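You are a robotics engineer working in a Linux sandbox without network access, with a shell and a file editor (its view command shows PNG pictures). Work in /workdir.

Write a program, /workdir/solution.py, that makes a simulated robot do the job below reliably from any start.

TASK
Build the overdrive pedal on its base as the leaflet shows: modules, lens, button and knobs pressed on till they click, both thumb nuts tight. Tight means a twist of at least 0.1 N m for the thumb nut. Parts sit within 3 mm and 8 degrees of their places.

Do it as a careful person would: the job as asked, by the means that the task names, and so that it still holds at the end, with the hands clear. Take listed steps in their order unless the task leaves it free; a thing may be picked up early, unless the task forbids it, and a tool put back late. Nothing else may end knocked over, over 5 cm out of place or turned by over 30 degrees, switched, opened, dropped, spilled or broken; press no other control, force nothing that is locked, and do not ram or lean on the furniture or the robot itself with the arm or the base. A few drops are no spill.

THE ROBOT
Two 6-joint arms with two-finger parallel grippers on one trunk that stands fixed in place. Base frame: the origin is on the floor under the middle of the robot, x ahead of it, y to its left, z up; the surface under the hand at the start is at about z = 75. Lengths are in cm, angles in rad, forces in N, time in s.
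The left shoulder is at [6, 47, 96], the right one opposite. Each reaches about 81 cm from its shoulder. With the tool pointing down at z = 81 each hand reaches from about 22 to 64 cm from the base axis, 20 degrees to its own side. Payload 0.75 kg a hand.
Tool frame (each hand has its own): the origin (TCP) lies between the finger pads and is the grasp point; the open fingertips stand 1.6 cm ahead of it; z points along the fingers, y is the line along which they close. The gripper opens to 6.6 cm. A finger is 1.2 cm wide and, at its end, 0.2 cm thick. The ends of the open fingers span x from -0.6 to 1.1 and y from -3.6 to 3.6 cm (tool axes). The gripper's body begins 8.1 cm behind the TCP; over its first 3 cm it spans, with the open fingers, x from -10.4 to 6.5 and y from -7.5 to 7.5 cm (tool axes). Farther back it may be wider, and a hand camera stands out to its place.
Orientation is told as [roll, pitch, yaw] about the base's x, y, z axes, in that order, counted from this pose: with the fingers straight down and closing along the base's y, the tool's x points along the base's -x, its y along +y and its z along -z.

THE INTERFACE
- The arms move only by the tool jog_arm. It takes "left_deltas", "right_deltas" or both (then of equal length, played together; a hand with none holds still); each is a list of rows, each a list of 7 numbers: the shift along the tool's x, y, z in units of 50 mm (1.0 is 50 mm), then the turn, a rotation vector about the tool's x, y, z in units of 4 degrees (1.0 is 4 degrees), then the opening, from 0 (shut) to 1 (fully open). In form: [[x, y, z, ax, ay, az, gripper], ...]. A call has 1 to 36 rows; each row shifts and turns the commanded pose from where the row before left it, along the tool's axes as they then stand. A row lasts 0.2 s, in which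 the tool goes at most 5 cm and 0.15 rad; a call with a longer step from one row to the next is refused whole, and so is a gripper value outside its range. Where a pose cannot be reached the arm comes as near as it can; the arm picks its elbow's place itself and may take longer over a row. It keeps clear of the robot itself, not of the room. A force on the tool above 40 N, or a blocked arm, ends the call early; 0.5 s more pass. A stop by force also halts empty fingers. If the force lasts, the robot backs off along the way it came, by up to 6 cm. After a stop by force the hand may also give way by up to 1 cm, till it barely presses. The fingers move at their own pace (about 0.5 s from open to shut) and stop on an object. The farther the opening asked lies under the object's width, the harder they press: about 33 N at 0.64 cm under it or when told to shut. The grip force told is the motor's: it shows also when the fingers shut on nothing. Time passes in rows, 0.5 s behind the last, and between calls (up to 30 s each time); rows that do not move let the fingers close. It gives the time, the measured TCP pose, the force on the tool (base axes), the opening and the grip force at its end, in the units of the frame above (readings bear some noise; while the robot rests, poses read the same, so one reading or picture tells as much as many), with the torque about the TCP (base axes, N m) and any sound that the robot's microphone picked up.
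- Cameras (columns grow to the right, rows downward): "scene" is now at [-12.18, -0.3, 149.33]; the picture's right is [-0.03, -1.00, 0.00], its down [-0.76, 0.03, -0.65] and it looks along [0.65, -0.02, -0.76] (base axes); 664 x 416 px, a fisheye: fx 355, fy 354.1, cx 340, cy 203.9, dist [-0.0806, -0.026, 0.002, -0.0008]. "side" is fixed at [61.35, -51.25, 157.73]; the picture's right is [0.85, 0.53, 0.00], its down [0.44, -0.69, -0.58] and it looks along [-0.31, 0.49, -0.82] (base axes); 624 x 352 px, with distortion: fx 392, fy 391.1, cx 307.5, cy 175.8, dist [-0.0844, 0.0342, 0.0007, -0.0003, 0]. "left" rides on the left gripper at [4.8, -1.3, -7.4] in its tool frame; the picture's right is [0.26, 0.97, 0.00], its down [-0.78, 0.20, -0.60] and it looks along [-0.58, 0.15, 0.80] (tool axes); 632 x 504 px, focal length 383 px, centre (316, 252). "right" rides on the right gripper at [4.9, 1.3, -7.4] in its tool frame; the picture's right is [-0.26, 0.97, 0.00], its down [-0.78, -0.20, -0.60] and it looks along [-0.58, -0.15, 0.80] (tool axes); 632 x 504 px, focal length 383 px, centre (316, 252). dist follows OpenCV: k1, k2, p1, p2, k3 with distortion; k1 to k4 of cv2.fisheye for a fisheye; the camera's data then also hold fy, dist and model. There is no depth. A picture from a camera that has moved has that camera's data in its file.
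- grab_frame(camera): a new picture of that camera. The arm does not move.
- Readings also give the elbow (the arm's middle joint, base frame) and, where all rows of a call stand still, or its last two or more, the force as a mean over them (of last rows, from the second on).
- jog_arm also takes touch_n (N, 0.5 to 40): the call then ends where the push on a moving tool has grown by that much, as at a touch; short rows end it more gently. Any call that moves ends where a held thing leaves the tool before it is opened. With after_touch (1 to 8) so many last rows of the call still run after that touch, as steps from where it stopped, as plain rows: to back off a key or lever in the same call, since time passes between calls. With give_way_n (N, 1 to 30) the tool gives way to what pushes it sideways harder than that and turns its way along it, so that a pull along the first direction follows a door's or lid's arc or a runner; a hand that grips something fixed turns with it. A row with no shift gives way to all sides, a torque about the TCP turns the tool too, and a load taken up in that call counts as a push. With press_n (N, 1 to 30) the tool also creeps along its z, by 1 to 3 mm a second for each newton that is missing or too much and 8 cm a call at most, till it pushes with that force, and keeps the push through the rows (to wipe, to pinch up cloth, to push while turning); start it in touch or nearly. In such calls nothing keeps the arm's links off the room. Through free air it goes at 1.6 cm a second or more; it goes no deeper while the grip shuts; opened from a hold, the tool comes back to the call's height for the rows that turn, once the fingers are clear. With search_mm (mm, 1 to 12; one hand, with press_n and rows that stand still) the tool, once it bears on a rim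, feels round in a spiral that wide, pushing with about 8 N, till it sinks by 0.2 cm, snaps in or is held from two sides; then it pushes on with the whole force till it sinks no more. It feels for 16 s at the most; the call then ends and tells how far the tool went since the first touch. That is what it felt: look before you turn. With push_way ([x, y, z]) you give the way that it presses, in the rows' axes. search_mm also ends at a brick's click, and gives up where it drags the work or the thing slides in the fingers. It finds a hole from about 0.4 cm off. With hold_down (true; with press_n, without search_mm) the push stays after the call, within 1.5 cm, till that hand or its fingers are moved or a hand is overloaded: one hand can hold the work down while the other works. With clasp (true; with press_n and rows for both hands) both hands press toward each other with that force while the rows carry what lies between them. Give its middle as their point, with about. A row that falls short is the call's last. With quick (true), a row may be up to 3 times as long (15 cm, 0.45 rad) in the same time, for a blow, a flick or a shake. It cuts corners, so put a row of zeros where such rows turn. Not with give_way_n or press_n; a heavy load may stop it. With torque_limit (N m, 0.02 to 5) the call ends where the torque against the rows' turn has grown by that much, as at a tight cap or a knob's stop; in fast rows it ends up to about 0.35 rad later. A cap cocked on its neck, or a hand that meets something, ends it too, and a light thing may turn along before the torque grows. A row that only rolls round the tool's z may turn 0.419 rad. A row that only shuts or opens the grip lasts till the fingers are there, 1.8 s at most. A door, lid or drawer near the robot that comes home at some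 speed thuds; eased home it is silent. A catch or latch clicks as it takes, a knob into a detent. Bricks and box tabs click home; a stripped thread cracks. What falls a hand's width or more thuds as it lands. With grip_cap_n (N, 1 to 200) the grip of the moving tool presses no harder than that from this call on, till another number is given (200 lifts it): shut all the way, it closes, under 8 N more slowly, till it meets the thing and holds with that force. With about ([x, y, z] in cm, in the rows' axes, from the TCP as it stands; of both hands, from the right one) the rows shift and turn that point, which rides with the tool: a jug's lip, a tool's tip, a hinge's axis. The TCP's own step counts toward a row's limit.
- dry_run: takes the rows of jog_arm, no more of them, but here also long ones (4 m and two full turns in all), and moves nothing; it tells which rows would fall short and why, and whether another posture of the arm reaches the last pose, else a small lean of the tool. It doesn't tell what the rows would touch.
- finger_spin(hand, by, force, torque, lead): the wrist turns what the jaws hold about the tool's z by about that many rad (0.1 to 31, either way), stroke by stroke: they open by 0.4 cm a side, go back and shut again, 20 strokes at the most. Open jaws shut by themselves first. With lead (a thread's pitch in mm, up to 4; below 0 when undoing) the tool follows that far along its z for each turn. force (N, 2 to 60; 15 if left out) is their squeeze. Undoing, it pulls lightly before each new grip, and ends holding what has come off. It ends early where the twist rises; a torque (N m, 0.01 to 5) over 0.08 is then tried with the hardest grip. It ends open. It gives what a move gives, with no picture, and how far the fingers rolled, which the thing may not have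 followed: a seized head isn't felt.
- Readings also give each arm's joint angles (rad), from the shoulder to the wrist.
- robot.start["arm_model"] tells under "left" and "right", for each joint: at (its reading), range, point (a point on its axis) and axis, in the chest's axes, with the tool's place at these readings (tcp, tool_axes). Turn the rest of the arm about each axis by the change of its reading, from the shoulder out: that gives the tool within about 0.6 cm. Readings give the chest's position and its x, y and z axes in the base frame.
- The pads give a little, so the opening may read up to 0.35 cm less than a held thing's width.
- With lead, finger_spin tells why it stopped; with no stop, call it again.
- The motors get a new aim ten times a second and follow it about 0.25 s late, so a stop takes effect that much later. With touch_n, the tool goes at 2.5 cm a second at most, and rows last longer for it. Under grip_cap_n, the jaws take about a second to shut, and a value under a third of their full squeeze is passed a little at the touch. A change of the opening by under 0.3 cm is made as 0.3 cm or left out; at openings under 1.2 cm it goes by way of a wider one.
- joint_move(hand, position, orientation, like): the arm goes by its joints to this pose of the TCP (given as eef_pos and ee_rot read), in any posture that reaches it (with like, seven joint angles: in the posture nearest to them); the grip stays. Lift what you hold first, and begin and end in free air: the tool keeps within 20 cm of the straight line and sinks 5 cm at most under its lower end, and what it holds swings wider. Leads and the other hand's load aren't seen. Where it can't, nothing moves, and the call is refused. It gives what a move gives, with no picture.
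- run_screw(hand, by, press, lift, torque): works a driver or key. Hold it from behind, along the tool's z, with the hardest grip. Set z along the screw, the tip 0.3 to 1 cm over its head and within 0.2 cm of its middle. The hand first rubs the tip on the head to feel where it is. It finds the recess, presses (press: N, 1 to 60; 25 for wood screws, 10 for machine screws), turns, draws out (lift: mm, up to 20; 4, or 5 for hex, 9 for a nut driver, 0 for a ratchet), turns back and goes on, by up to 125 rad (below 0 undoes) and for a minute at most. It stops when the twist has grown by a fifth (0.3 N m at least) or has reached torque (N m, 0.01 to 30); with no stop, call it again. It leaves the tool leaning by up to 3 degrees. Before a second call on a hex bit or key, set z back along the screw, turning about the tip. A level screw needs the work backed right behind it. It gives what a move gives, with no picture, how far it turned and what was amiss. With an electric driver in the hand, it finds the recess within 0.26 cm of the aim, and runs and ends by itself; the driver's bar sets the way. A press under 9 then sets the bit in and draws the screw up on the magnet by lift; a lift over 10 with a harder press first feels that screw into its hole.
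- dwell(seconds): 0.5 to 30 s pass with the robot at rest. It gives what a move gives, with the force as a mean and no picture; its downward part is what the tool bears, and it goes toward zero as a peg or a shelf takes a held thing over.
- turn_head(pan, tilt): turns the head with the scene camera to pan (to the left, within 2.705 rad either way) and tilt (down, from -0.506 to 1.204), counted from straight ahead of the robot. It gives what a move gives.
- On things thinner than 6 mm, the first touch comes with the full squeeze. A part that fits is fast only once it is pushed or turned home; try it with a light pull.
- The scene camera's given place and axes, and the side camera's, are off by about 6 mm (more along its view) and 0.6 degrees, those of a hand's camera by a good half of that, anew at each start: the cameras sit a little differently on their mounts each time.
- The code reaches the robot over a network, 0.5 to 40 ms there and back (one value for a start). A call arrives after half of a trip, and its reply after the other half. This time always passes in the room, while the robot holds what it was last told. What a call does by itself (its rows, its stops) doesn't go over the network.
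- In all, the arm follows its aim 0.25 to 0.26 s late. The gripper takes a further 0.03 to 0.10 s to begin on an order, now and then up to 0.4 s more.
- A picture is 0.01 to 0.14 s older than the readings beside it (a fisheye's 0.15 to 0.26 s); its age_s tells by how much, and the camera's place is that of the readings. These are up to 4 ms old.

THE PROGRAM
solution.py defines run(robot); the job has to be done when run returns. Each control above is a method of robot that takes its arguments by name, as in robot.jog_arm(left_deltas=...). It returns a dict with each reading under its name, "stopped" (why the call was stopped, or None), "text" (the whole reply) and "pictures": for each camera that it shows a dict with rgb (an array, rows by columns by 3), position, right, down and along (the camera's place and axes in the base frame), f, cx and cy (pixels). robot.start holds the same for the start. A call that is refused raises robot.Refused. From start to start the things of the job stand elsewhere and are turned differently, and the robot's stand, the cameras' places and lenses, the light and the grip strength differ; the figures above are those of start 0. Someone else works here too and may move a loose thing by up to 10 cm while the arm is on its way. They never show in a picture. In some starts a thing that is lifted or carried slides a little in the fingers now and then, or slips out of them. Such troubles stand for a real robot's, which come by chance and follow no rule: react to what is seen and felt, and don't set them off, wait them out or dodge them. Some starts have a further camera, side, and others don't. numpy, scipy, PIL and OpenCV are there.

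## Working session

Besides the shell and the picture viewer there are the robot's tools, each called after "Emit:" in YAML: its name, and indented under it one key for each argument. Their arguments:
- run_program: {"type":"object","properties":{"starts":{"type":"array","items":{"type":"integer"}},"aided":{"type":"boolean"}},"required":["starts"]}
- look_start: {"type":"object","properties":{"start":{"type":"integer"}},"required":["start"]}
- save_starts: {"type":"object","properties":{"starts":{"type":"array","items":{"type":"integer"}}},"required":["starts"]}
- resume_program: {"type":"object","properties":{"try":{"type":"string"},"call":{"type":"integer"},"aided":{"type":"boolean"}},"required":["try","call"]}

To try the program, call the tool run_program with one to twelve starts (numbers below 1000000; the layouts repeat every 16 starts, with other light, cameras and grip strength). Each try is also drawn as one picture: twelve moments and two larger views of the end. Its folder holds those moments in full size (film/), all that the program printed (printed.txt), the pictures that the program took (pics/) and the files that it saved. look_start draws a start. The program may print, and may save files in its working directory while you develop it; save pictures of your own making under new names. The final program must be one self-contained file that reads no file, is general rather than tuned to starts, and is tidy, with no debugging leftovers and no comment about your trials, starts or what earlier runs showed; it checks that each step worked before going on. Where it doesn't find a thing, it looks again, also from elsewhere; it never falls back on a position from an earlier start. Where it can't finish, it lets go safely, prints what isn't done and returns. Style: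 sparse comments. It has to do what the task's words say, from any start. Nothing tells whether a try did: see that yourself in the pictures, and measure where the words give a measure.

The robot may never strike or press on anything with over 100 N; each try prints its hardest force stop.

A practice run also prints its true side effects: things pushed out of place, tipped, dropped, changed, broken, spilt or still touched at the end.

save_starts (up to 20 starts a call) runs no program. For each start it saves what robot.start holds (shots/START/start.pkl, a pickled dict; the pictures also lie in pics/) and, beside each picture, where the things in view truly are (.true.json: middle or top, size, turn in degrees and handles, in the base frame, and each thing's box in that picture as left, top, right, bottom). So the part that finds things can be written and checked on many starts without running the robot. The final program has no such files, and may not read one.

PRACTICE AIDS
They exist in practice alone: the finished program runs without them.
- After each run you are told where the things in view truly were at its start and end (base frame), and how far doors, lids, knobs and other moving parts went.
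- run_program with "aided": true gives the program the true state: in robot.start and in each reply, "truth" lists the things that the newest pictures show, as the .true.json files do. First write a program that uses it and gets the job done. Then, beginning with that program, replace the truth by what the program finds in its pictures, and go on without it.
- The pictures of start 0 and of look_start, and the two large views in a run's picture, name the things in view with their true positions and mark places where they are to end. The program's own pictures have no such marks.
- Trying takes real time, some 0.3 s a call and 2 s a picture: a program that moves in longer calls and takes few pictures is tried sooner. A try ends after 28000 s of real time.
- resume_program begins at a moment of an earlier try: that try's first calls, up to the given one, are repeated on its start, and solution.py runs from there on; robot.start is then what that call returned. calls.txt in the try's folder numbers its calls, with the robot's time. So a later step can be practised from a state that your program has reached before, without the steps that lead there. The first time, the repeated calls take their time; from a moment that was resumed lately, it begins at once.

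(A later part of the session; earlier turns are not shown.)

View /workdir/pics/m_left.png

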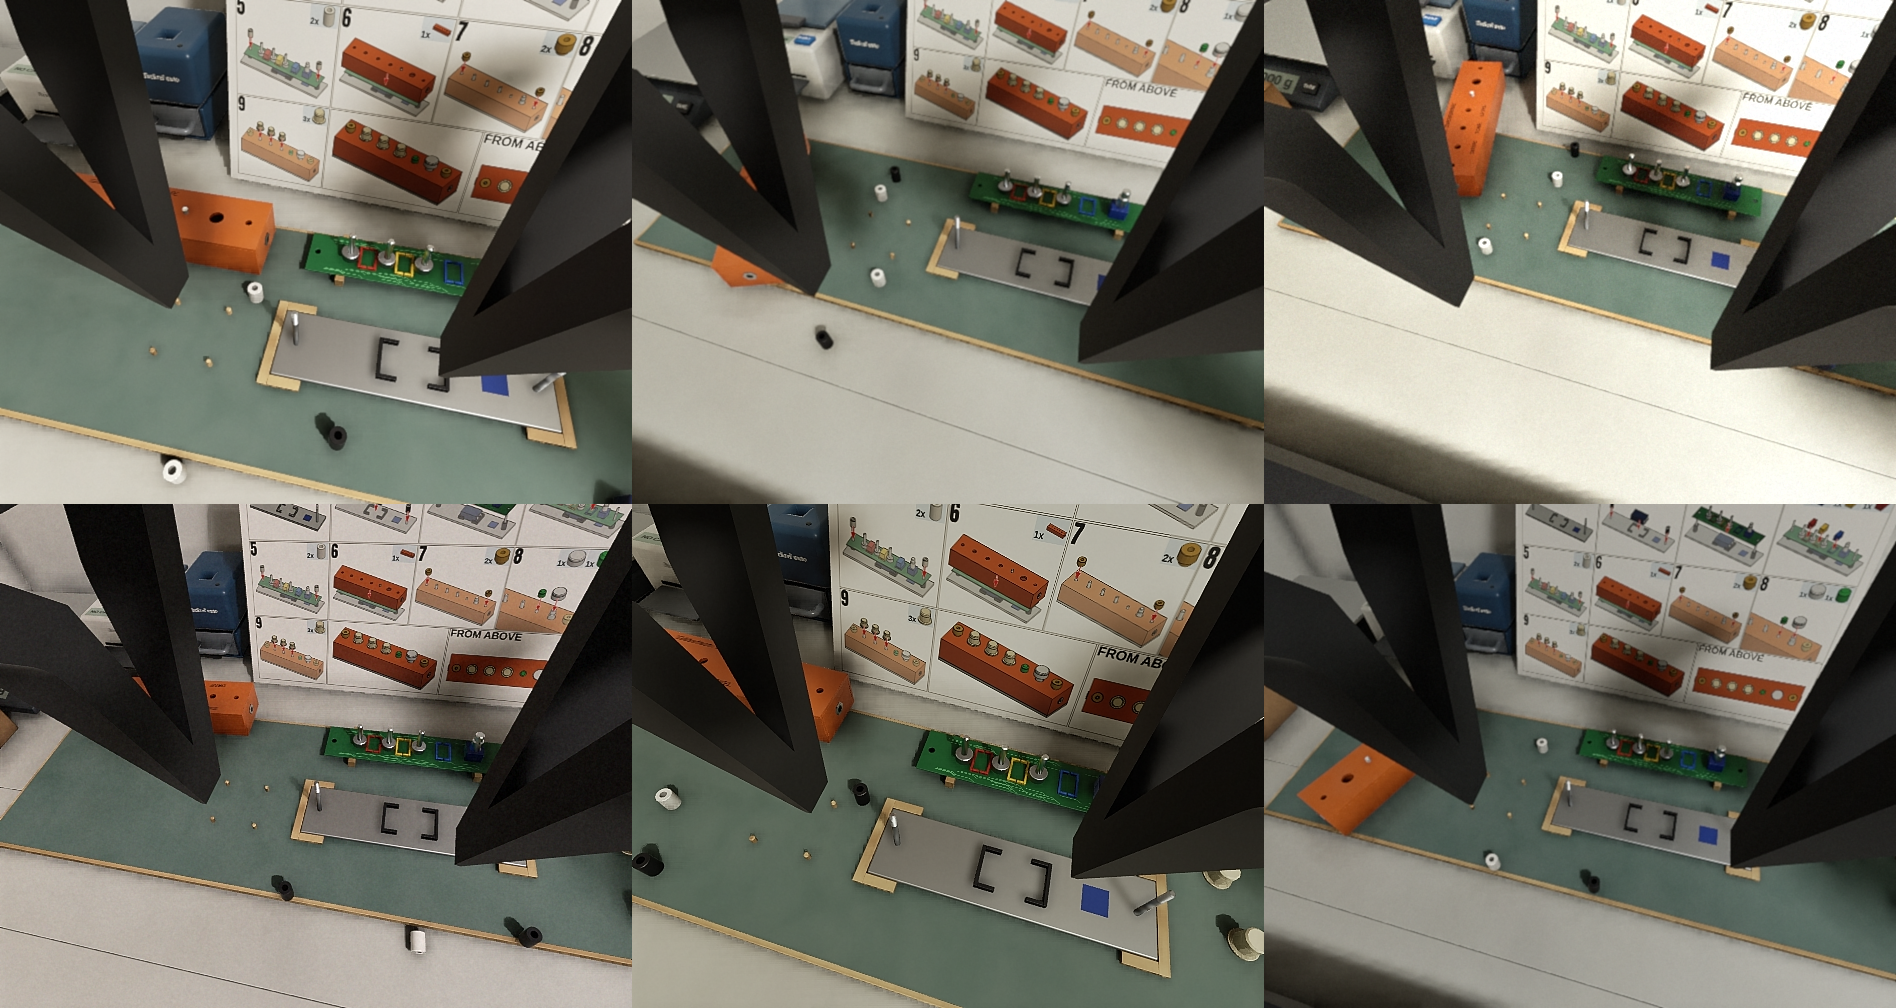

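```bash
cd /workdir; mkdir -p dev; cat > dev/base0.py <<'E'
import numpy as np, cv2, pickle, time
from scipy.spatial.transform import Rotation as Rot
R0=np.diag([-1.,1,-1])
def rpy(r,p,y): return Rot.from_euler('xyz',[r,p,y]).as_matrix()@R0
D=np.pi/180
class Arm:
    def __init__(s,robot,name):
        s.r=robot; s.n=name; s.last=robot.start; s.cp,s.cR=s.pose(); s.g=s.last[name+'_grip_width']/6.6
    def pose(s,rep=None):
        rep=rep or s.last
        return np.array(rep[s.n+'_eef_pos']), rpy(*rep[s.n+'_ee_rot'])
    def rows(s,p,R,g=None,step=3.0,astep=0.12):
        g=s.g if g is None else g
        p=np.array(p,float)
        rv=Rot.from_matrix(s.cR.T@R).as_rotvec()
        n=int(max(1,np.ceil(np.linalg.norm(p-s.cp)/step),np.ceil(np.linalg.norm(rv)/astep)))
        rows=[];Rc=s.cR
        for i in range(n):
            d=Rc.T@(p-s.cp)/n
            rows.append([*(d/5),*(rv/n/(4*D)),min(1,g)])
            Rc=Rc@Rot.from_rotvec(rv/n).as_matrix()
        s.cp,s.cR,s.g=p,R,g
        return [[float(x) for x in r] for r in rows]
    def go(s,p,R,g=None,step=3.0,astep=0.12,**kw):
        rows=s.rows(p,R,g,step,astep)
        for i in range(0,len(rows),36):
            s.last=s.r.jog_arm(**{s.n+'_deltas':rows[i:i+36]},**kw)
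        P,Q=s.pose()
        print(s.n,'cmd',np.round(s.cp,2),'err',np.round(P-s.cp,2),'rot',np.round(Rot.from_matrix(Q@s.cR.T).as_rotvec()/D,2),'F',s.last[s.n+'_wrist_force'],'w',s.last[s.n+'_grip_width'],'stop',s.last['stopped'],'t',s.last['clock'],list(s.last.get('pictures',{})))
        return s.last
E
cat dev/base0.py > solution.py; cat >> solution.py <<'E'
def run(robot):
    L=Arm(robot,'left');Rr=Arm(robot,'right')
    r=Rr.go([36,-30,104],rpy(0,0,0))
    print(r['text'])
    print({k:(v if k!='pictures' else list(v)) for k,v in r.items() if k not in('text','truth')})
    for p,pi in (([46,5,100],-30),([50,14,106],-35),([50,5,106],-35),([50,-4,106],-35),([50,14,97],-35),([50,5,97],-35),([50,-4,97],-35),([50,14,89],-30),([50,5,89],-30),([50,-4,89],-30)):
        L.go(p,rpy(0,pi*D,-15*D))
        r=robot.grab_frame(camera='left')
    print(r['text'])
    L.go([46,5,92],rpy(0,0,-15*D)); robot.grab_frame(camera='left')
    L.go([46,5,88],rpy(0,25*D,-15*D)); robot.grab_frame(camera='left')
    L.go([52,5,86],rpy(0,25*D,-15*D)); robot.grab_frame(camera='left')
    L.go([52,10,84],rpy(0,0*D,-15*D)); robot.grab_frame(camera='left')
    L.go([52,0,84],rpy(0,0*D,-15*D)); robot.grab_frame(camera='left')
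    L.go([42,5,84],rpy(0,0*D,-15*D)); robot.grab_frame(camera='left')
    L.go([50,30,86],rpy(0,20*D,-15*D)); robot.grab_frame(camera='left')
    Rr.go([44,-25,88],rpy(0,0,15*D)); robot.grab_frame(camera='right')
    Rr.go([44,-25,80],rpy(0,0,15*D)); robot.grab_frame(camera='right')
    Rr.go([52,-18,80],rpy(0,0,15*D)); robot.grab_frame(camera='right')
    Rr.go([45,-16,80],rpy(0,0,15*D)); robot.grab_frame(camera='right')
E
```

```text
(no output)
```

Emit:
run_program:
  starts: [0]
  aided: true

```text
start 0: the program ran to its end; ended at 30 s after 43 calls; force stops 0; side effects: none; picture: runs/002_start0/film.png
truly, at the start (base frame, cm): block battery middle [35.0, -25.1, 76.7], turned -85.0 degrees; long spacer middle [34.1, 17.0, 76.8], turned 104.0 degrees; long spacer middle [40.4, 36.5, 76.8], turned 125.0 degrees; pedal circuit board middle [52.0, 5.0, 78.8], turned -90.0 degrees; short spacer middle [37.0, 15.4, 76.7], turned -59.0 degrees; short spacer middle [46.1, 34.3, 76.7], turned -54.0 degrees; pedal cover middle [51.8, 30.5, 78.2], turned -90.0 degrees; tone module middle [53.4, -18.2, 76.5], turned 93.0 degrees; tone module middle [53.8, -21.0, 76.6], turned -96.0 degrees; tone module middle [44.3, -25.2, 76.5], turned 1.0 degrees; thumb nut middle [44.2, -15.0, 76.5], turned -47.0 degrees; thumb nut middle [53.7, -14.7, 76.5], turned 18.0 degrees; lamp lens middle [42.5, -19.2, 76.4], turned -23.0 degrees; foot button middle [44.3, -31.6, 76.5], turned 173.0 degrees; pedal knob middle [49.5, -10.4, 76.8], turned 159.0 degrees; pedal knob middle [48.5, -15.8, 76.8], turned 88.0 degrees
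truly, at the end (base frame, cm): block battery middle [35.0, -25.1, 76.7], turned -85.0 degrees; long spacer middle [34.1, 17.0, 76.8], turned 104.0 degrees; long spacer middle [40.4, 36.5, 76.8], turned 125.0 degrees; pedal circuit board middle [52.0, 5.0, 78.8], turned -90.0 degrees; short spacer middle [37.0, 15.4, 76.7], turned -59.0 degrees; short spacer middle [46.1, 34.3, 76.7], turned -54.0 degrees; pedal cover middle [51.8, 30.5, 78.2], turned -90.0 degrees; tone module middle [53.4, -18.2, 76.5], turned 93.0 degrees; tone module middle [53.8, -21.0, 76.6], turned -96.0 degrees; tone module middle [49.2, -18.8, 76.5], turned 2.0 degrees; thumb nut middle [44.2, -15.0, 76.5], turned -47.0 degrees; thumb nut middle [53.7, -14.7, 76.5], turned 18.0 degrees; lamp lens middle [42.5, -19.2, 76.4], turned -23.0 degrees; foot button middle [44.3, -31.6, 76.5], turned 173.0 degrees; pedal knob middle [49.5, -10.4, 76.8], turned 159.0 degrees; pedal knob middle [47.0, -15.9, 76.8], turned 104.0 degrees
ft cmd [ 46.   5. 100.] err [-0.45 -0.09  0.48] rot [-0.89  0.33  0.02] F [0.9, -0.6, 0.9] w 6.59 stop None t 3.0 []
left cmd [ 50.  14. 106.] err [ 0.06  0.13 -0.77] rot [ 0.27  0.99 -0.01] F [2.6, -3.1, 0.8] w 6.59 stop None t 4.3 []
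left cmd [ 50.   5. 106.] err [-0.3   0.28  0.09] rot [-0.03  0.42 -0.4 ] F [-1.7, 2.5, -0.8] w 6.59 stop None t 5.4 []
left cmd [ 50.  -4. 106.] err [-0.23  4.47 -0.27] rot [-0.08  0.43 -0.03] F [-1.1, 1.6, -0.5] w 6.59 stop None t 6.4 []
left cmd [50. 14. 97.] err [ 0.06  4.22 -0.55] rot [0.07 0.8  0.18] F [1.9, -2.1, -0.5] w 6.59 stop None t 8.5 []
left cmd [50.  5. 97.] err [-0.28  4.62 -0.05] rot [-0.15  0.33 -0.18] F [-1.1, 2.6, -0.8] w 6.59 stop None t 9.7 []
left cmd [50. -4. 97.] err [0.   4.51 0.07] rot [-0.03  0.24  0.04] F [-1.7, 2.6, 0.4] w 6.59 stop None t 10.8 []
left cmd [50. 14. 89.] err [-0.02  4.01 -0.85] rot [0.2  0.75 0.1 ] F [2.2, -1.6, -1.2] w 6.59 stop None t 12.7 []
left cmd [50.  5. 89.] err [-0.14  4.34  0.02] rot [-0.17  0.14 -0.24] F [-1.9, 1.7, 0.0] w 6.59 stop None t 13.8 []
left cmd [50. -4. 89.] err [-0.2   4.5   0.07] rot [-0.04  0.22 -0.07] F [-3.2, 2.9, 0.0] w 6.59 stop None t 14.9 []
taken
left cmd [46.  5. 92.] err [-0.34  4.32 -1.15] rot [0.62 0.78 0.21] F [1.1, -0.4, -0.3] w 6.59 stop None t 16.5 []
left cmd [46.  5. 88.] err [-0.26  4.16  1.79] rot [ -3.05 -10.89  -0.14] F [-1.7, 2.2, -0.5] w 6.59 stop None t 17.6 []
left cmd [52.  5. 86.] err [-6.23  4.15  3.9 ] rot [ -3.06 -10.94  -0.14] F [-1.2, 1.2, -0.3] w 6.59 stop None t 18.3 []
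left cmd [52. 10. 84.] err [-5.75  3.71  2.94] rot [ -3.01 -10.05  -0.21] F [1.6, -1.9, -0.9] w 6.59 stop None t 19.8 []
left cmd [52.  0. 84.] err [-5.81  4.35  4.25] rot [ -3.12 -10.55  -0.04] F [-2.3, 2.0, -0.3] w 6.59 stop None t 21.1 []
left cmd [42.  5. 84.] err [-5.13  4.1   1.55] rot [ -2.59 -10.4    0.23] F [2.3, -2.0, -0.9] w 6.59 stop None t 22.4 []
left cmd [50. 30. 86.] err [-5.88  4.16  2.14] rot [ -3.78 -10.8    0.56] F [-2.6, 1.4, 0.3] w 6.59 stop None t 24.7 []
right cmd [ 44. -25.  88.] err [-0.01 -0.22  0.03] rot [ 0.02  0.36 -0.62] F [-2.1, -0.4, -0.2] w 6.59 stop None t 26.8 []
right cmd [ 44. -25.  80.] err [0.4  0.01 0.69] rot [ 0.45 -0.59 -0.5 ] F [-0.2, 0.2, 0.6] w 6.59 stop None t 27.9 []
right cmd [ 52. -18.  80.] err [ 0.05 -0.32  0.11] rot [ 0.05  0.25 -0.1 ] F [-3.2, -2.3, 0.3] w 6.59 stop None t 29.2 []
right cmd [ 45. -16.  80.] err [ 0.18 -0.07 -0.64] rot [-0.37  0.73  0.07] F [3.0, 1.3, -1.0] w 6.59 stop None t 30.3 []
```

```bash
cd /workdir; ls runs/002_start0 runs/002_start0/*; cat runs/002_start0/printed.txt | head -60 | cut -c1-900; cat runs/002_start0/calls.txt | cut -c1-250 | head -30
```

```text
runs/002_start0/calls.txt
runs/002_start0/film.png
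runs/002_start0/printed.txt
runs/002_start0/solution.py

runs/002_start0:
calls.txt
film
film.png
pics
printed.txt
solution.py

runs/002_start0/film:
00_0s.png
01_5s.png
02_5s.png
03_11s.png
04_11s.png
05_16s.png
06_16s.png
07_22s.png
08_22s.png
09_28s.png
10_28s.png
11_30s.png

runs/002_start0/pics:
000_left.json
000_left.png
000_right.json
000_right.png
000_scene.json
000_scene.png
000_side.json
000_side.png
003_left.json
003_left.png
005_left.json
005_left.png
008_left.json
008_left.png
010_left.json
010_left.png
012_left.json
012_left.png
014_left.json
014_left.png
017_left.json
017_left.png
019_left.json
019_left.png
021_left.json
021_left.png
023_left.json
023_left.png
026_left.json
026_left.png
028_left.json
028_left.png
030_left.json
030_left.png
032_left.json
032_left.png
034_left.json
034_left.png
037_left.json
037_left.png
039_left.json
039_left.png
041_right.json
041_right.png
044_right.json
044_right.png
046_right.json
046_right.png
048_right.json
048_right.png
right cmd [ 36. -30. 104.] err [-0.18  0.13 -0.29] rot [0.   0.29 0.  ] F [1.3, 2.2, 0.6] w 6.59 stop None t 1.4 []
clock: 1.4
left_eef_pos: [34.18, 9.14, 104.17]
left_ee_rot: [0.019, 0.012, -0.004]
left_wrist_force: [-0.3, -1.0, 0.3]
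left_ft_torque: [0.0, 0.06, 0.02]
left_grip_width: 6.59
left_grasp_force: 0.0
left_joint angles: [0.932, 0.426, 0.0, 1.035, 0.0, 1.703, 0.927]
left_elbow: [16.59, 32.7, 120.9]
right_eef_pos: [35.82, -29.87, 103.71]
right_ee_rot: [0.0, 0.005, 0.0]
right_wrist_force: [1.3, 2.2, 0.6]
right_ft_torque: [-0.02, -0.02, -0.02]
right_grip_width: 6.59
right_grasp_force: 0.1
right_joint angles: [0.52, -0.044, 0.0, 1.7, 0.003, 1.492, 0.518]
right_elbow: [10.0, -44.68, 126.22]
right joints allow a turn about the tool's z of: [2.443, -3.491]
chest position: [0.02, -0.0, 95.99]
chest axes: [[1.0, 0.0, 0.0], [0.0, 1.0, 0.0], [0.0, 0.0, 1.0]]
head pan, tilt: [-0.035, 0.867]
{'stopped': None, 'clock': 1.4, 'left_eef_pos': [34.18, 9.14, 104.17], 'left_ee_rot': [0.019, 0.012, -0.004], 'left_wrist_force': [-0.3, -1.0, 0.3], 'left_ft_torque': [0.0, 0.06, 0.02], 'left_grip_width': 6.59, 'left_grasp_force': 0.0, 'left_joint angles': [0.932, 0.426, 0.0, 1.035, 0.0, 1.703, 0.927], 'left_elbow': [16.59, 32.7, 120.9], 'right_eef_pos': [35.82, -29.87, 103.71], 'right_ee_rot': [0.0, 0.005, 0.0], 'right_wrist_force': [1.3, 2.2, 0.6], 'right_ft_torque': [-0.02, -0.02, -0.02], 'right_grip_width': 6.59, 'right_grasp_force': 0.1, 'right_joint angles': [0.52, -0.044, 0.0, 1.7, 0.003, 1.492, 0.518], 'right_elbow': [10.0, -44.68, 126.22], "right joints allow a turn about the tool's z of": [2.443, -3.491], 'chest position': [0.02, -0.0, 95.99], 'chest axes': [[1.0, 0.0, 0.0], [0.0, 1.0, 0.0], [0.0, 0.0, 1.0]], 'head pan, tilt': [-0.035, 0.867], 'pictures': []}
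left cmd [ 46.   5. 100.] err [-0.45 -0.09  0.48] rot [-0.89  0.33  0.02] F [0.9, -0.6, 0.9] w 6.59 stop None t 3.0 []
left cmd [ 50.  14. 106.] err [ 0.06  0.13 -0.77] rot [ 0.27  0.99 -0.01] F [2.6, -3.1, 0.8] w 6.59 stop None t 4.3 []
left cmd [ 50.   5. 106.] err [-0.3   0.28  0.09] rot [-0.03  0.42 -0.4 ] F [-1.7, 2.5, -0.8] w 6.59 stop None t 5.4 []
left cmd [ 50.  -4. 106.] err [-0.23  4.47 -0.27] rot [-0.08  0.43 -0.03] F [-1.1, 1.6, -0.5] w 6.59 stop None t 6.4 []
left cmd [50. 14. 97.] err [ 0.06  4.22 -0.55] rot [0.07 0.8  0.18] F [1.9, -2.1, -0.5] w 6.59 stop None t 8.5 []
left cmd [50.  5. 97.] err [-0.28  4.62 -0.05] rot [-0.15  0.33 -0.18] F [-1.1, 2.6, -0.8] w 6.59 stop None t 9.7 []
left cmd [50. -4. 97.] err [0.   4.51 0.07] rot [-0.03  0.24  0.04] F [-1.7, 2.6, 0.4] w 6.59 stop None t 10.8 []
left cmd [50. 14. 89.] err [-0.02  4.01 -0.85] rot [0.2  0.75 0.1 ] F [2.2, -1.6, -1.2] w 6.59 stop None t 12.7 []
left cmd [50.  5. 89.] err [-0.14  4.34  0.02] rot [-0.17  0.14 -0.24] F [-1.9, 1.7, 0.0] w 6.59 stop None t 13.8 []
left cmd [50. -4. 89.] err [-0.2   4.5   0.07] rot [-0.04  0.22 -0.07] F [-3.2, 2.9, 0.0] w 6.59 stop None t 14.9 []
taken
left cmd [46.  5. 92.] err [-0.34  4.32 -1.15] rot [0.62 0.78 0.21] F [1.1, -0.4, -0.3] w 6.59 stop None t 16.5 []
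left cmd [46.  5. 88.] err [-0.26  4.16  1.79] rot [ -3.05 -10.89  -0.14] F [-1.7, 2.2, -0.5] w 6.59 stop None t 17.6 []
left cmd [52.  5. 86.] err [-6.23  4.15  3.9 ] rot [ -3.06 -10.94  -0.14] F [-1.2, 1.2, -0.3] w 6.59 stop None t 18.3 []
left cmd [52. 10. 84.] err [-5.75  3.71  2.94] rot [ -3.01 -10.05  -0.21] F [1.6, -1.9, -0.9] w 6.59 stop None t 19.8 []
left cmd [52.  0. 84.] err [-5.81  4.35  4.25] rot [ -3.12 -10.55  -0.04] F [-2.3, 2.0, -0.3] w 6.59 stop None t 21.1 []
left cmd [42.  5. 84.] err [-5.13  4.1   1.55] rot [ -2.59 -10.4    0.23] F [2.3, -2.0, -0.9] w 6.59 stop None t 22.4 []
left cmd [50. 30. 86.] err [-5.88  4.16  2.14] rot [ -3.78 -10.8    0.56] F [-2.6, 1.4, 0.3] w 6.59 stop None t 24.7 []
right cmd [ 44. -25.  88.] err [-0.01 -0.22  0.03] rot [ 0.02  0.36 -0.62] F [-2.1, -0.4, -0.2] w 6.59 stop None t 26.8 []
right cmd [ 44. -25.  80.] err [0.4  0.01 0.69] rot [ 0.45 -0.59 -0.5 ] F [-0.2, 0.2, 0.6] w 6.59 stop None t 27.9 []
right cmd [ 52. -18.  80.] err [ 0.05 -0.32  0.11] rot [ 0.05  0.25 -0.1 ] F [-3.2, -2.3, 0.3] w 6.59 stop None t 29.2 []
right cmd [ 45. -16.  80.] err [ 0.18 -0.07 -0.64] rot [-0.37  0.73  0.07] F [3.0, 1.3, -1.0] w 6.59 stop None t 30.3 []
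1 1.4 s jog_arm
2 3.0 s jog_arm
3 3.0 s grab_frame
4 4.3 s jog_arm
5 4.3 s grab_frame
6 5.4 s jog_arm
7 5.4 s grab_frame
8 6.4 s jog_arm
9 6.4 s grab_frame
10 8.5 s jog_arm
11 8.5 s grab_frame
12 9.7 s jog_arm
13 9.7 s grab_frame
14 10.8 s jog_arm
15 10.8 s grab_frame
16 12.7 s jog_arm
17 12.7 s grab_frame
18 13.8 s jog_arm
19 13.8 s grab_frame
20 14.9 s jog_arm
21 14.9 s grab_frame
22 16.5 s jog_arm
23 16.5 s grab_frame
24 17.6 s jog_arm
25 17.6 s grab_frame
26 18.3 s jog_arm
27 18.3 s grab_frame
28 19.8 s jog_arm
29 19.8 s grab_frame
30 21.1 s jog_arm
```

View /workdir/runs/002_start0/film.png

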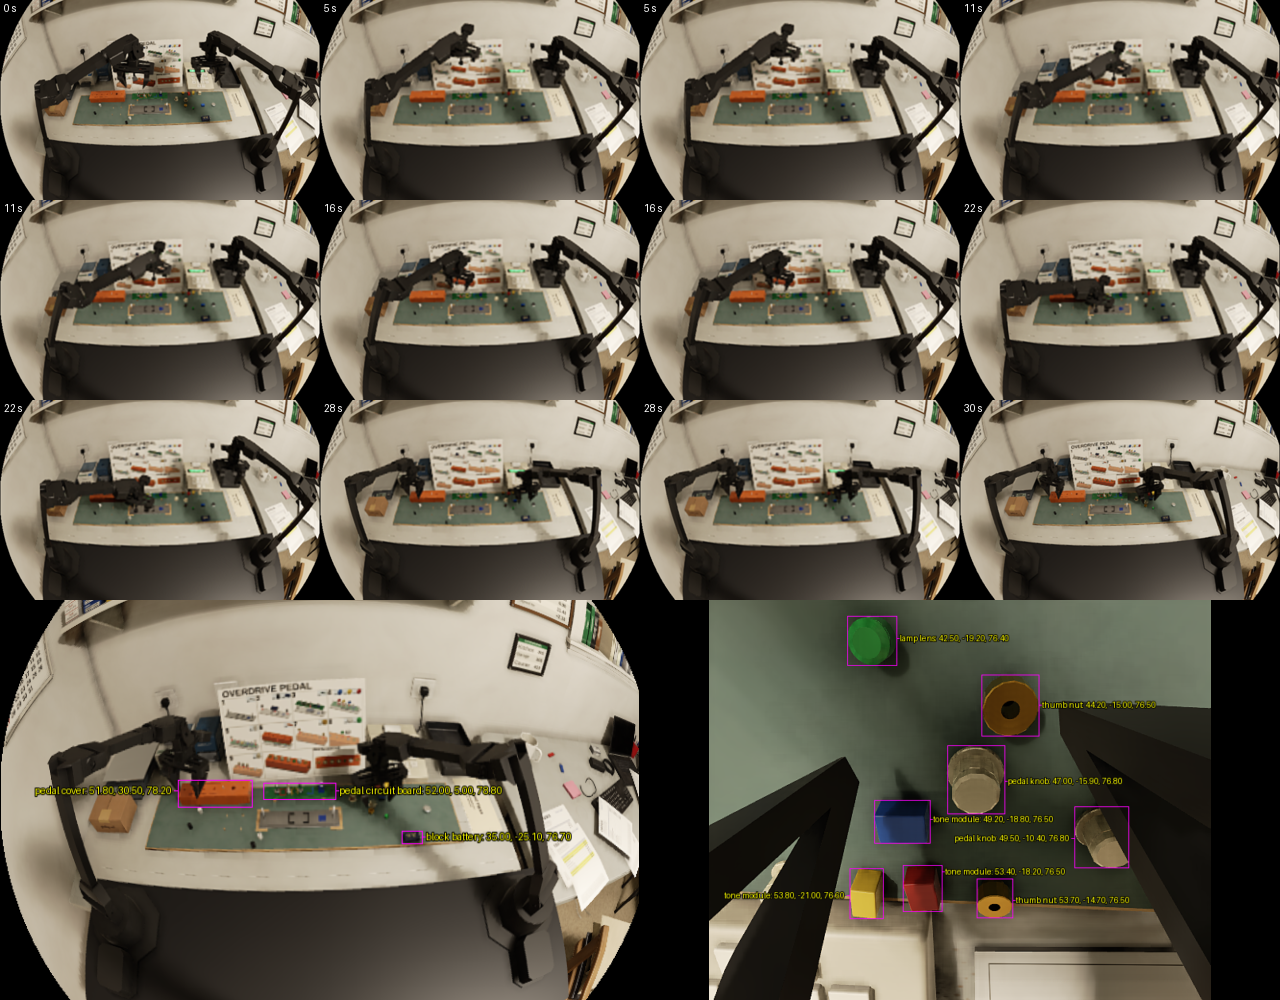

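```bash
cd /workdir; cat > dev/mont.py <<'E'
import cv2,numpy as np,sys
# usage: mont.py out cols scale rot files...
out,cols,sc,rot=sys.argv[1],int(sys.argv[2]),float(sys.argv[3]),int(sys.argv[4])
ims=[]
for f in sys.argv[5:]:
    i=cv2.imread(f)
    if rot: i=cv2.rotate(i,cv2.ROTATE_180)
    i=cv2.resize(i,None,fx=sc,fy=sc,interpolation=cv2.INTER_CUBIC if sc>1 else cv2.INTER_AREA)
    cv2.putText(i,f.split('/')[-1][:-4],(3,14),0,0.5,(0,255,255),1)
    ims.append(i)
h=max(i.shape[0] for i in ims);w=max(i.shape[1] for i in ims)
ims=[cv2.copyMakeBorder(i,0,h-i.shape[0],0,w-i.shape[1],0) for i in ims]
while len(ims)%cols: ims.append(ims[0]*0)
cv2.imwrite(out,np.vstack([np.hstack(ims[r:r+cols]) for r in range(0,len(ims),cols)]))
E
P=runs/002_start0/pics; python3 dev/mont.py pics/m.png 3 1 1 $P/005_left.png $P/008_left.png $P/010_left.png $P/012_left.png $P/014_left.png $P/017_left.png
```

```text
(no output)
```

View /workdir/pics/m.png

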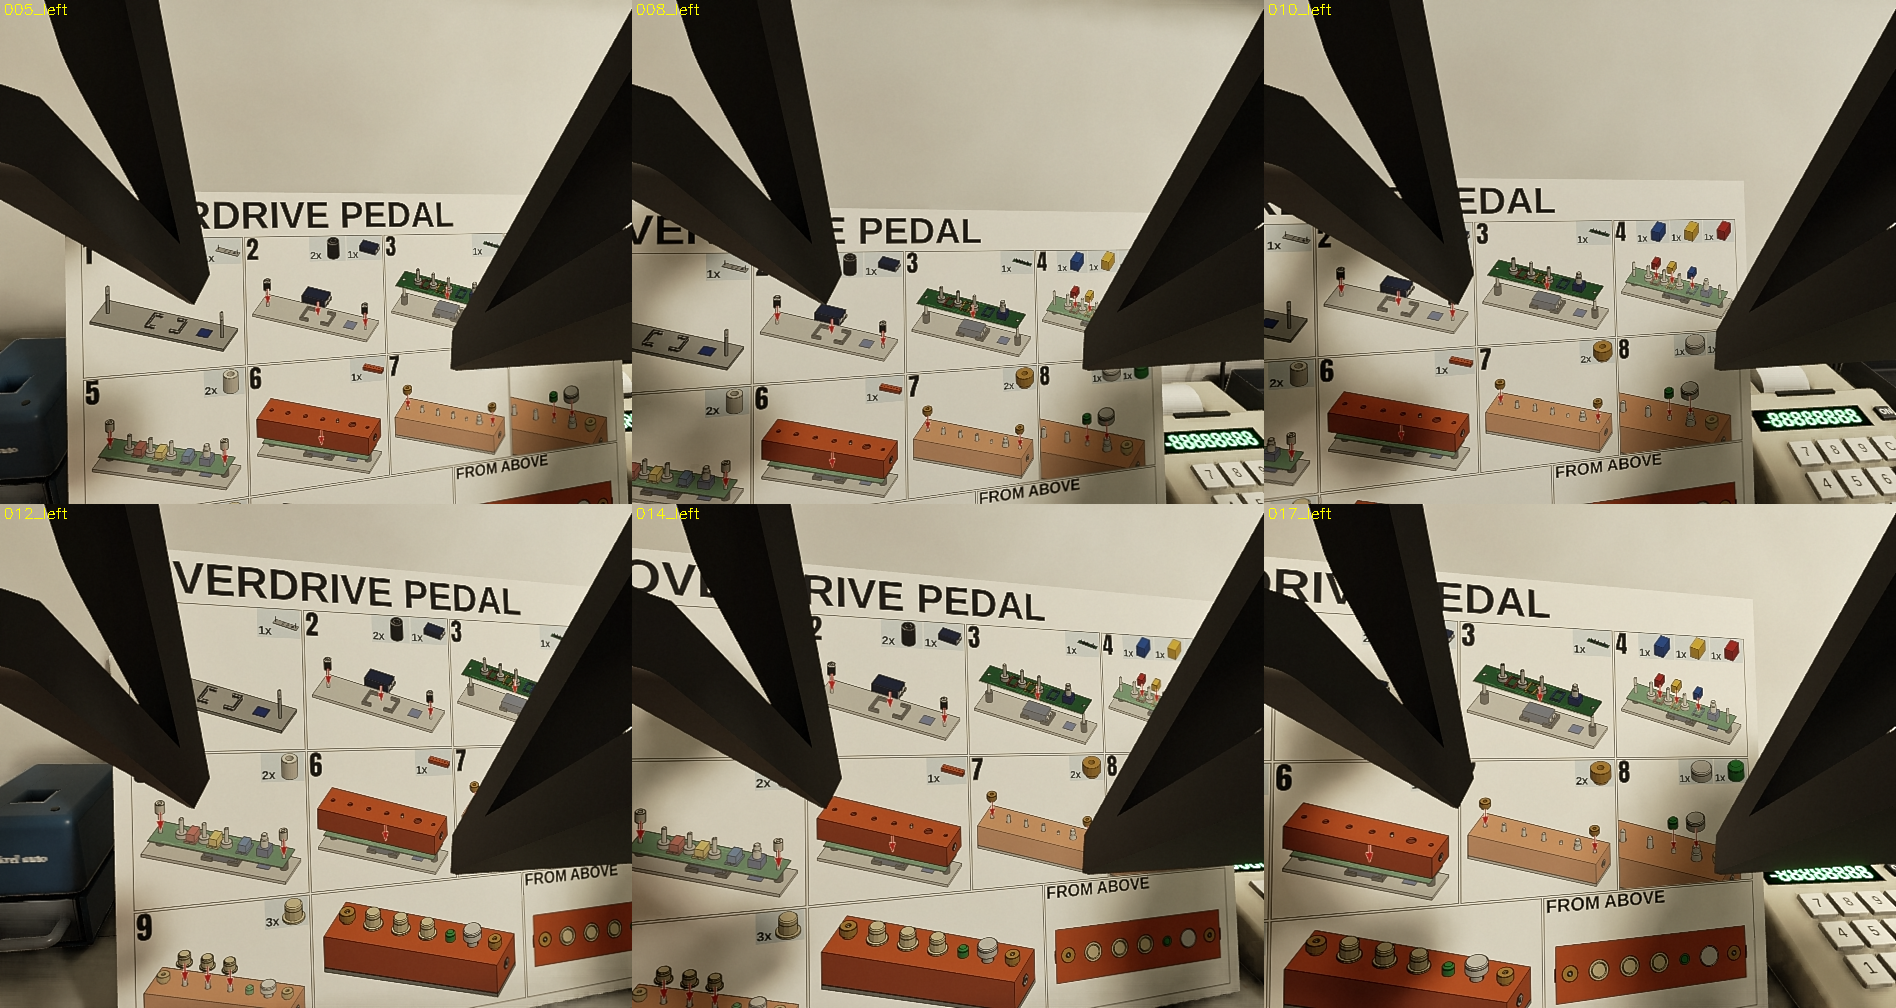

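```bash
cd /workdir; P=runs/002_start0/pics; python3 - <<'E'
import cv2,numpy as np
P='runs/002_start0/pics/'
a=cv2.rotate(cv2.imread(P+'014_left.png'),cv2.ROTATE_180)[110:260,170:480]
b=cv2.rotate(cv2.imread(P+'017_left.png'),cv2.ROTATE_180)[110:260,190:500]
cv2.imwrite('pics/m.png',cv2.resize(np.vstack([a,b]),None,fx=4,fy=4,interpolation=cv2.INTER_CUBIC))
E
python3 dev/mont.py pics/m2.png 3 1 1 $P/026_left.png $P/032_left.png $P/037_left.png $P/039_left.png $P/041_right.png $P/046_right.png
```

```text
(no output)
```

View /workdir/pics/m.png

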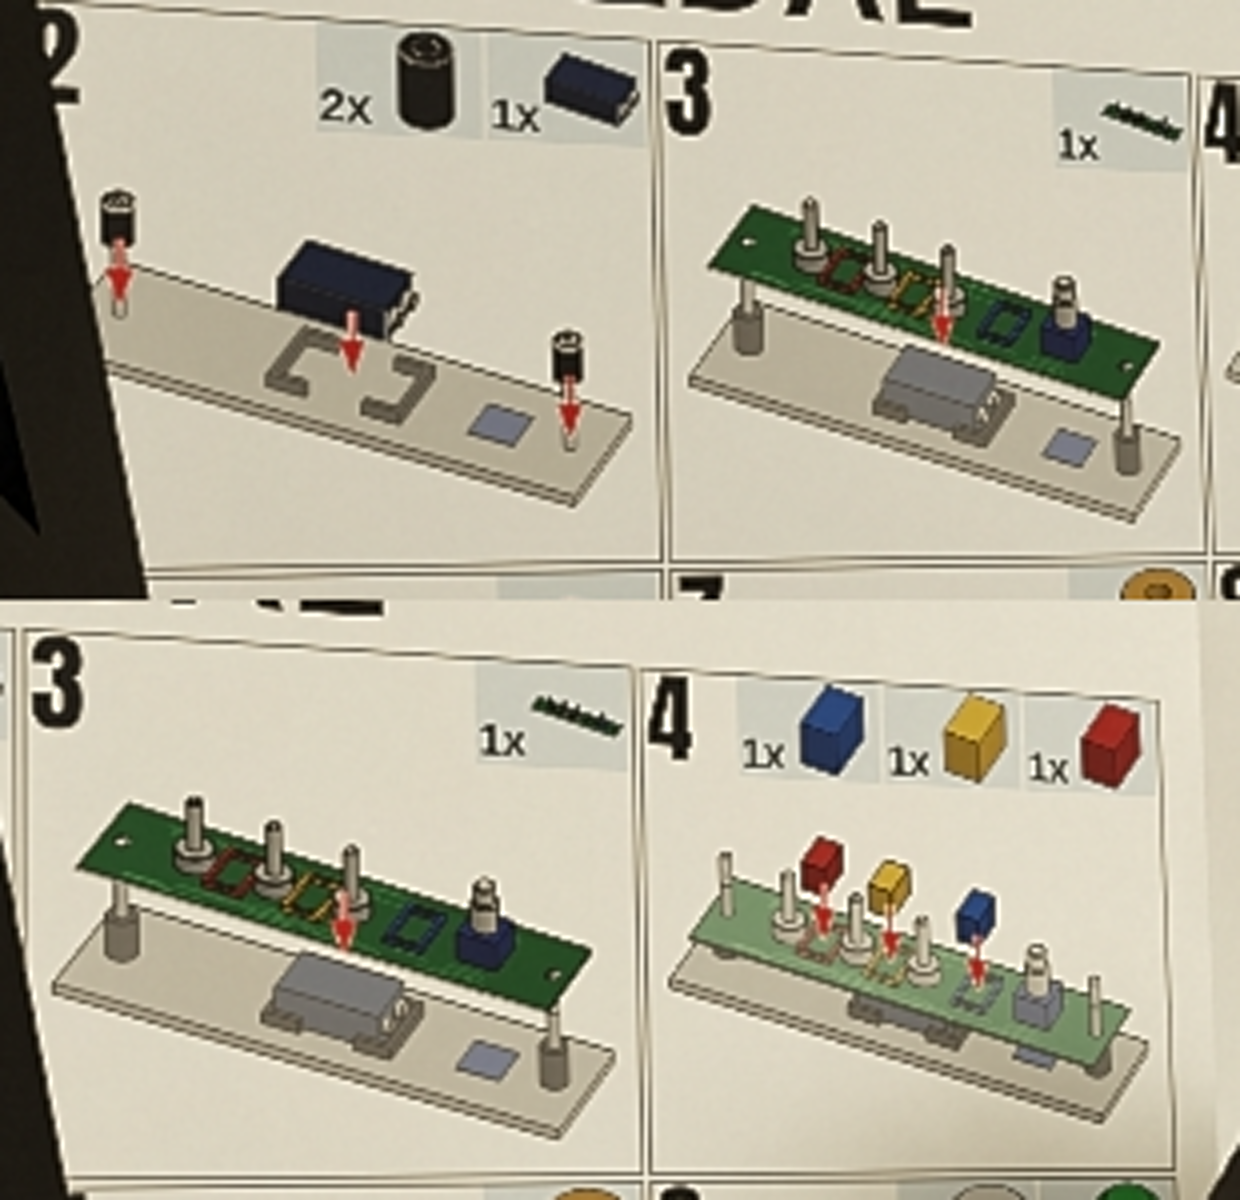

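View /workdir/pics/m2.png

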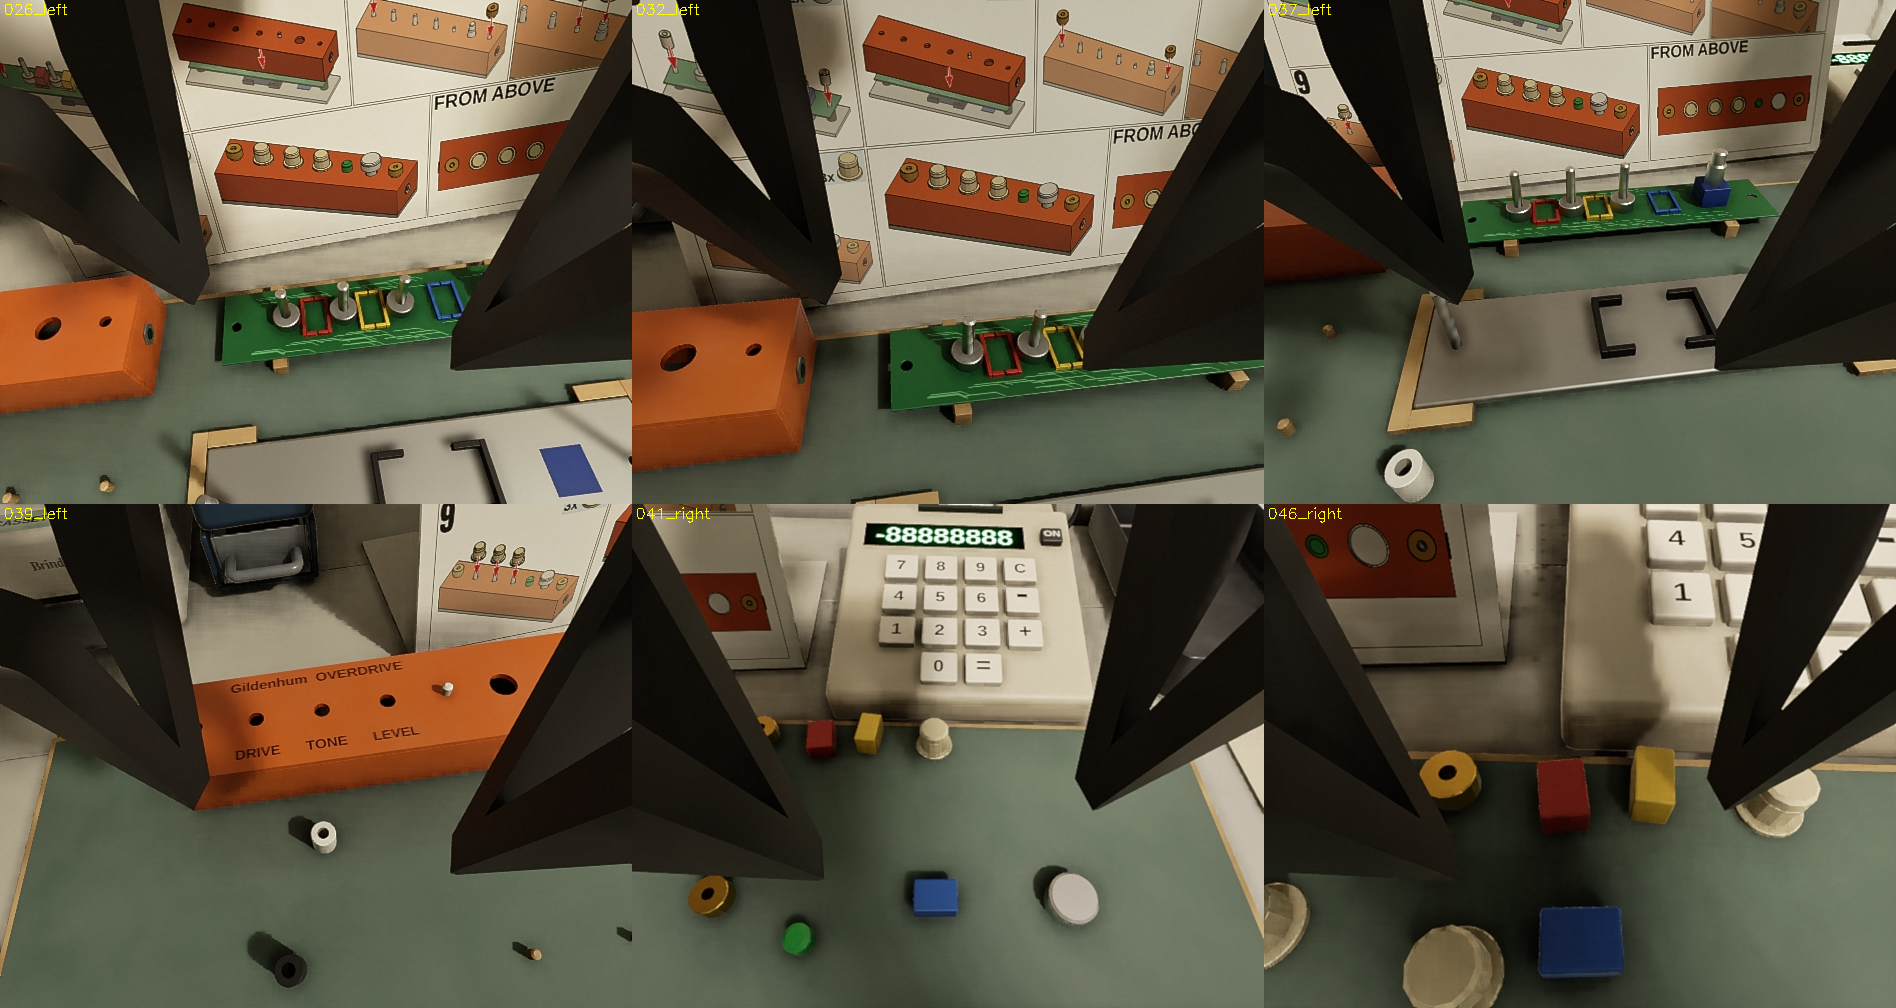

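```bash
cd /workdir
cat dev/base0.py > solution.py; cat >> solution.py <<'E'
def run(robot):
    L=Arm(robot,'left');Rr=Arm(robot,'right')
    log=[]
    def rec(tag):
        r=L.last; log.append((tag,L.cp.copy(),L.cR.copy(),{k:v for k,v in r.items() if k not in('text','pictures','truth')}))
    Rr.go([30,-35,104],rpy(0,0,0))
    R=rpy(0,0,-40*D); p=np.array([42.,12,90])
    L.go(p,R); rec('start')
    r=robot.dry_run(left_deltas=[[0,0,0,0,0,0,1]]); print(r)
    r=robot.dry_run(left_deltas=[[-5,0,0,0,0,0,1]]); print(r)
    for i in range(3):
        L.last=robot.dwell(seconds=1.0); print(L.last['left_eef_pos'],L.last['left_ee_rot']); rec('dwell')
    for ax in range(3):
        for sg,n in((1,10),(-1,20),(1,10)):
            for i in range(n):
                p=p.copy(); p[ax]+=0.15*sg
                L.go(p,R); rec(f'ax{ax}')
    for ax in range(3):
        for sg,n in((1,6),(-1,12),(1,6)):
            for i in range(n):
                v=np.zeros(3); v[ax]=0.5*D*sg
                R=R@Rot.from_rotvec(v).as_matrix()
                L.go(p,R); rec(f'rot{ax}')
    r=robot.joint_move(hand='left',position=[40,20,92],orientation=[0,0,-0.5]); print(r['text'])
    r=robot.joint_move(hand='left',position=[40.2,20,92],orientation=[0,0,-0.5]); print(r['text'][:200])
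    r=robot.joint_move(hand='left',position=[40.4,20,92],orientation=[0,0,-0.5]); print(r['text'][:200])
    r=robot.jog_arm(left_deltas=[[0,0,0,0,0,0,1]]); print(r['text'][:200])
    pickle.dump((robot.start['arm_model'],log),open('log.pkl','wb'))
E
```

```text
(no output)
```

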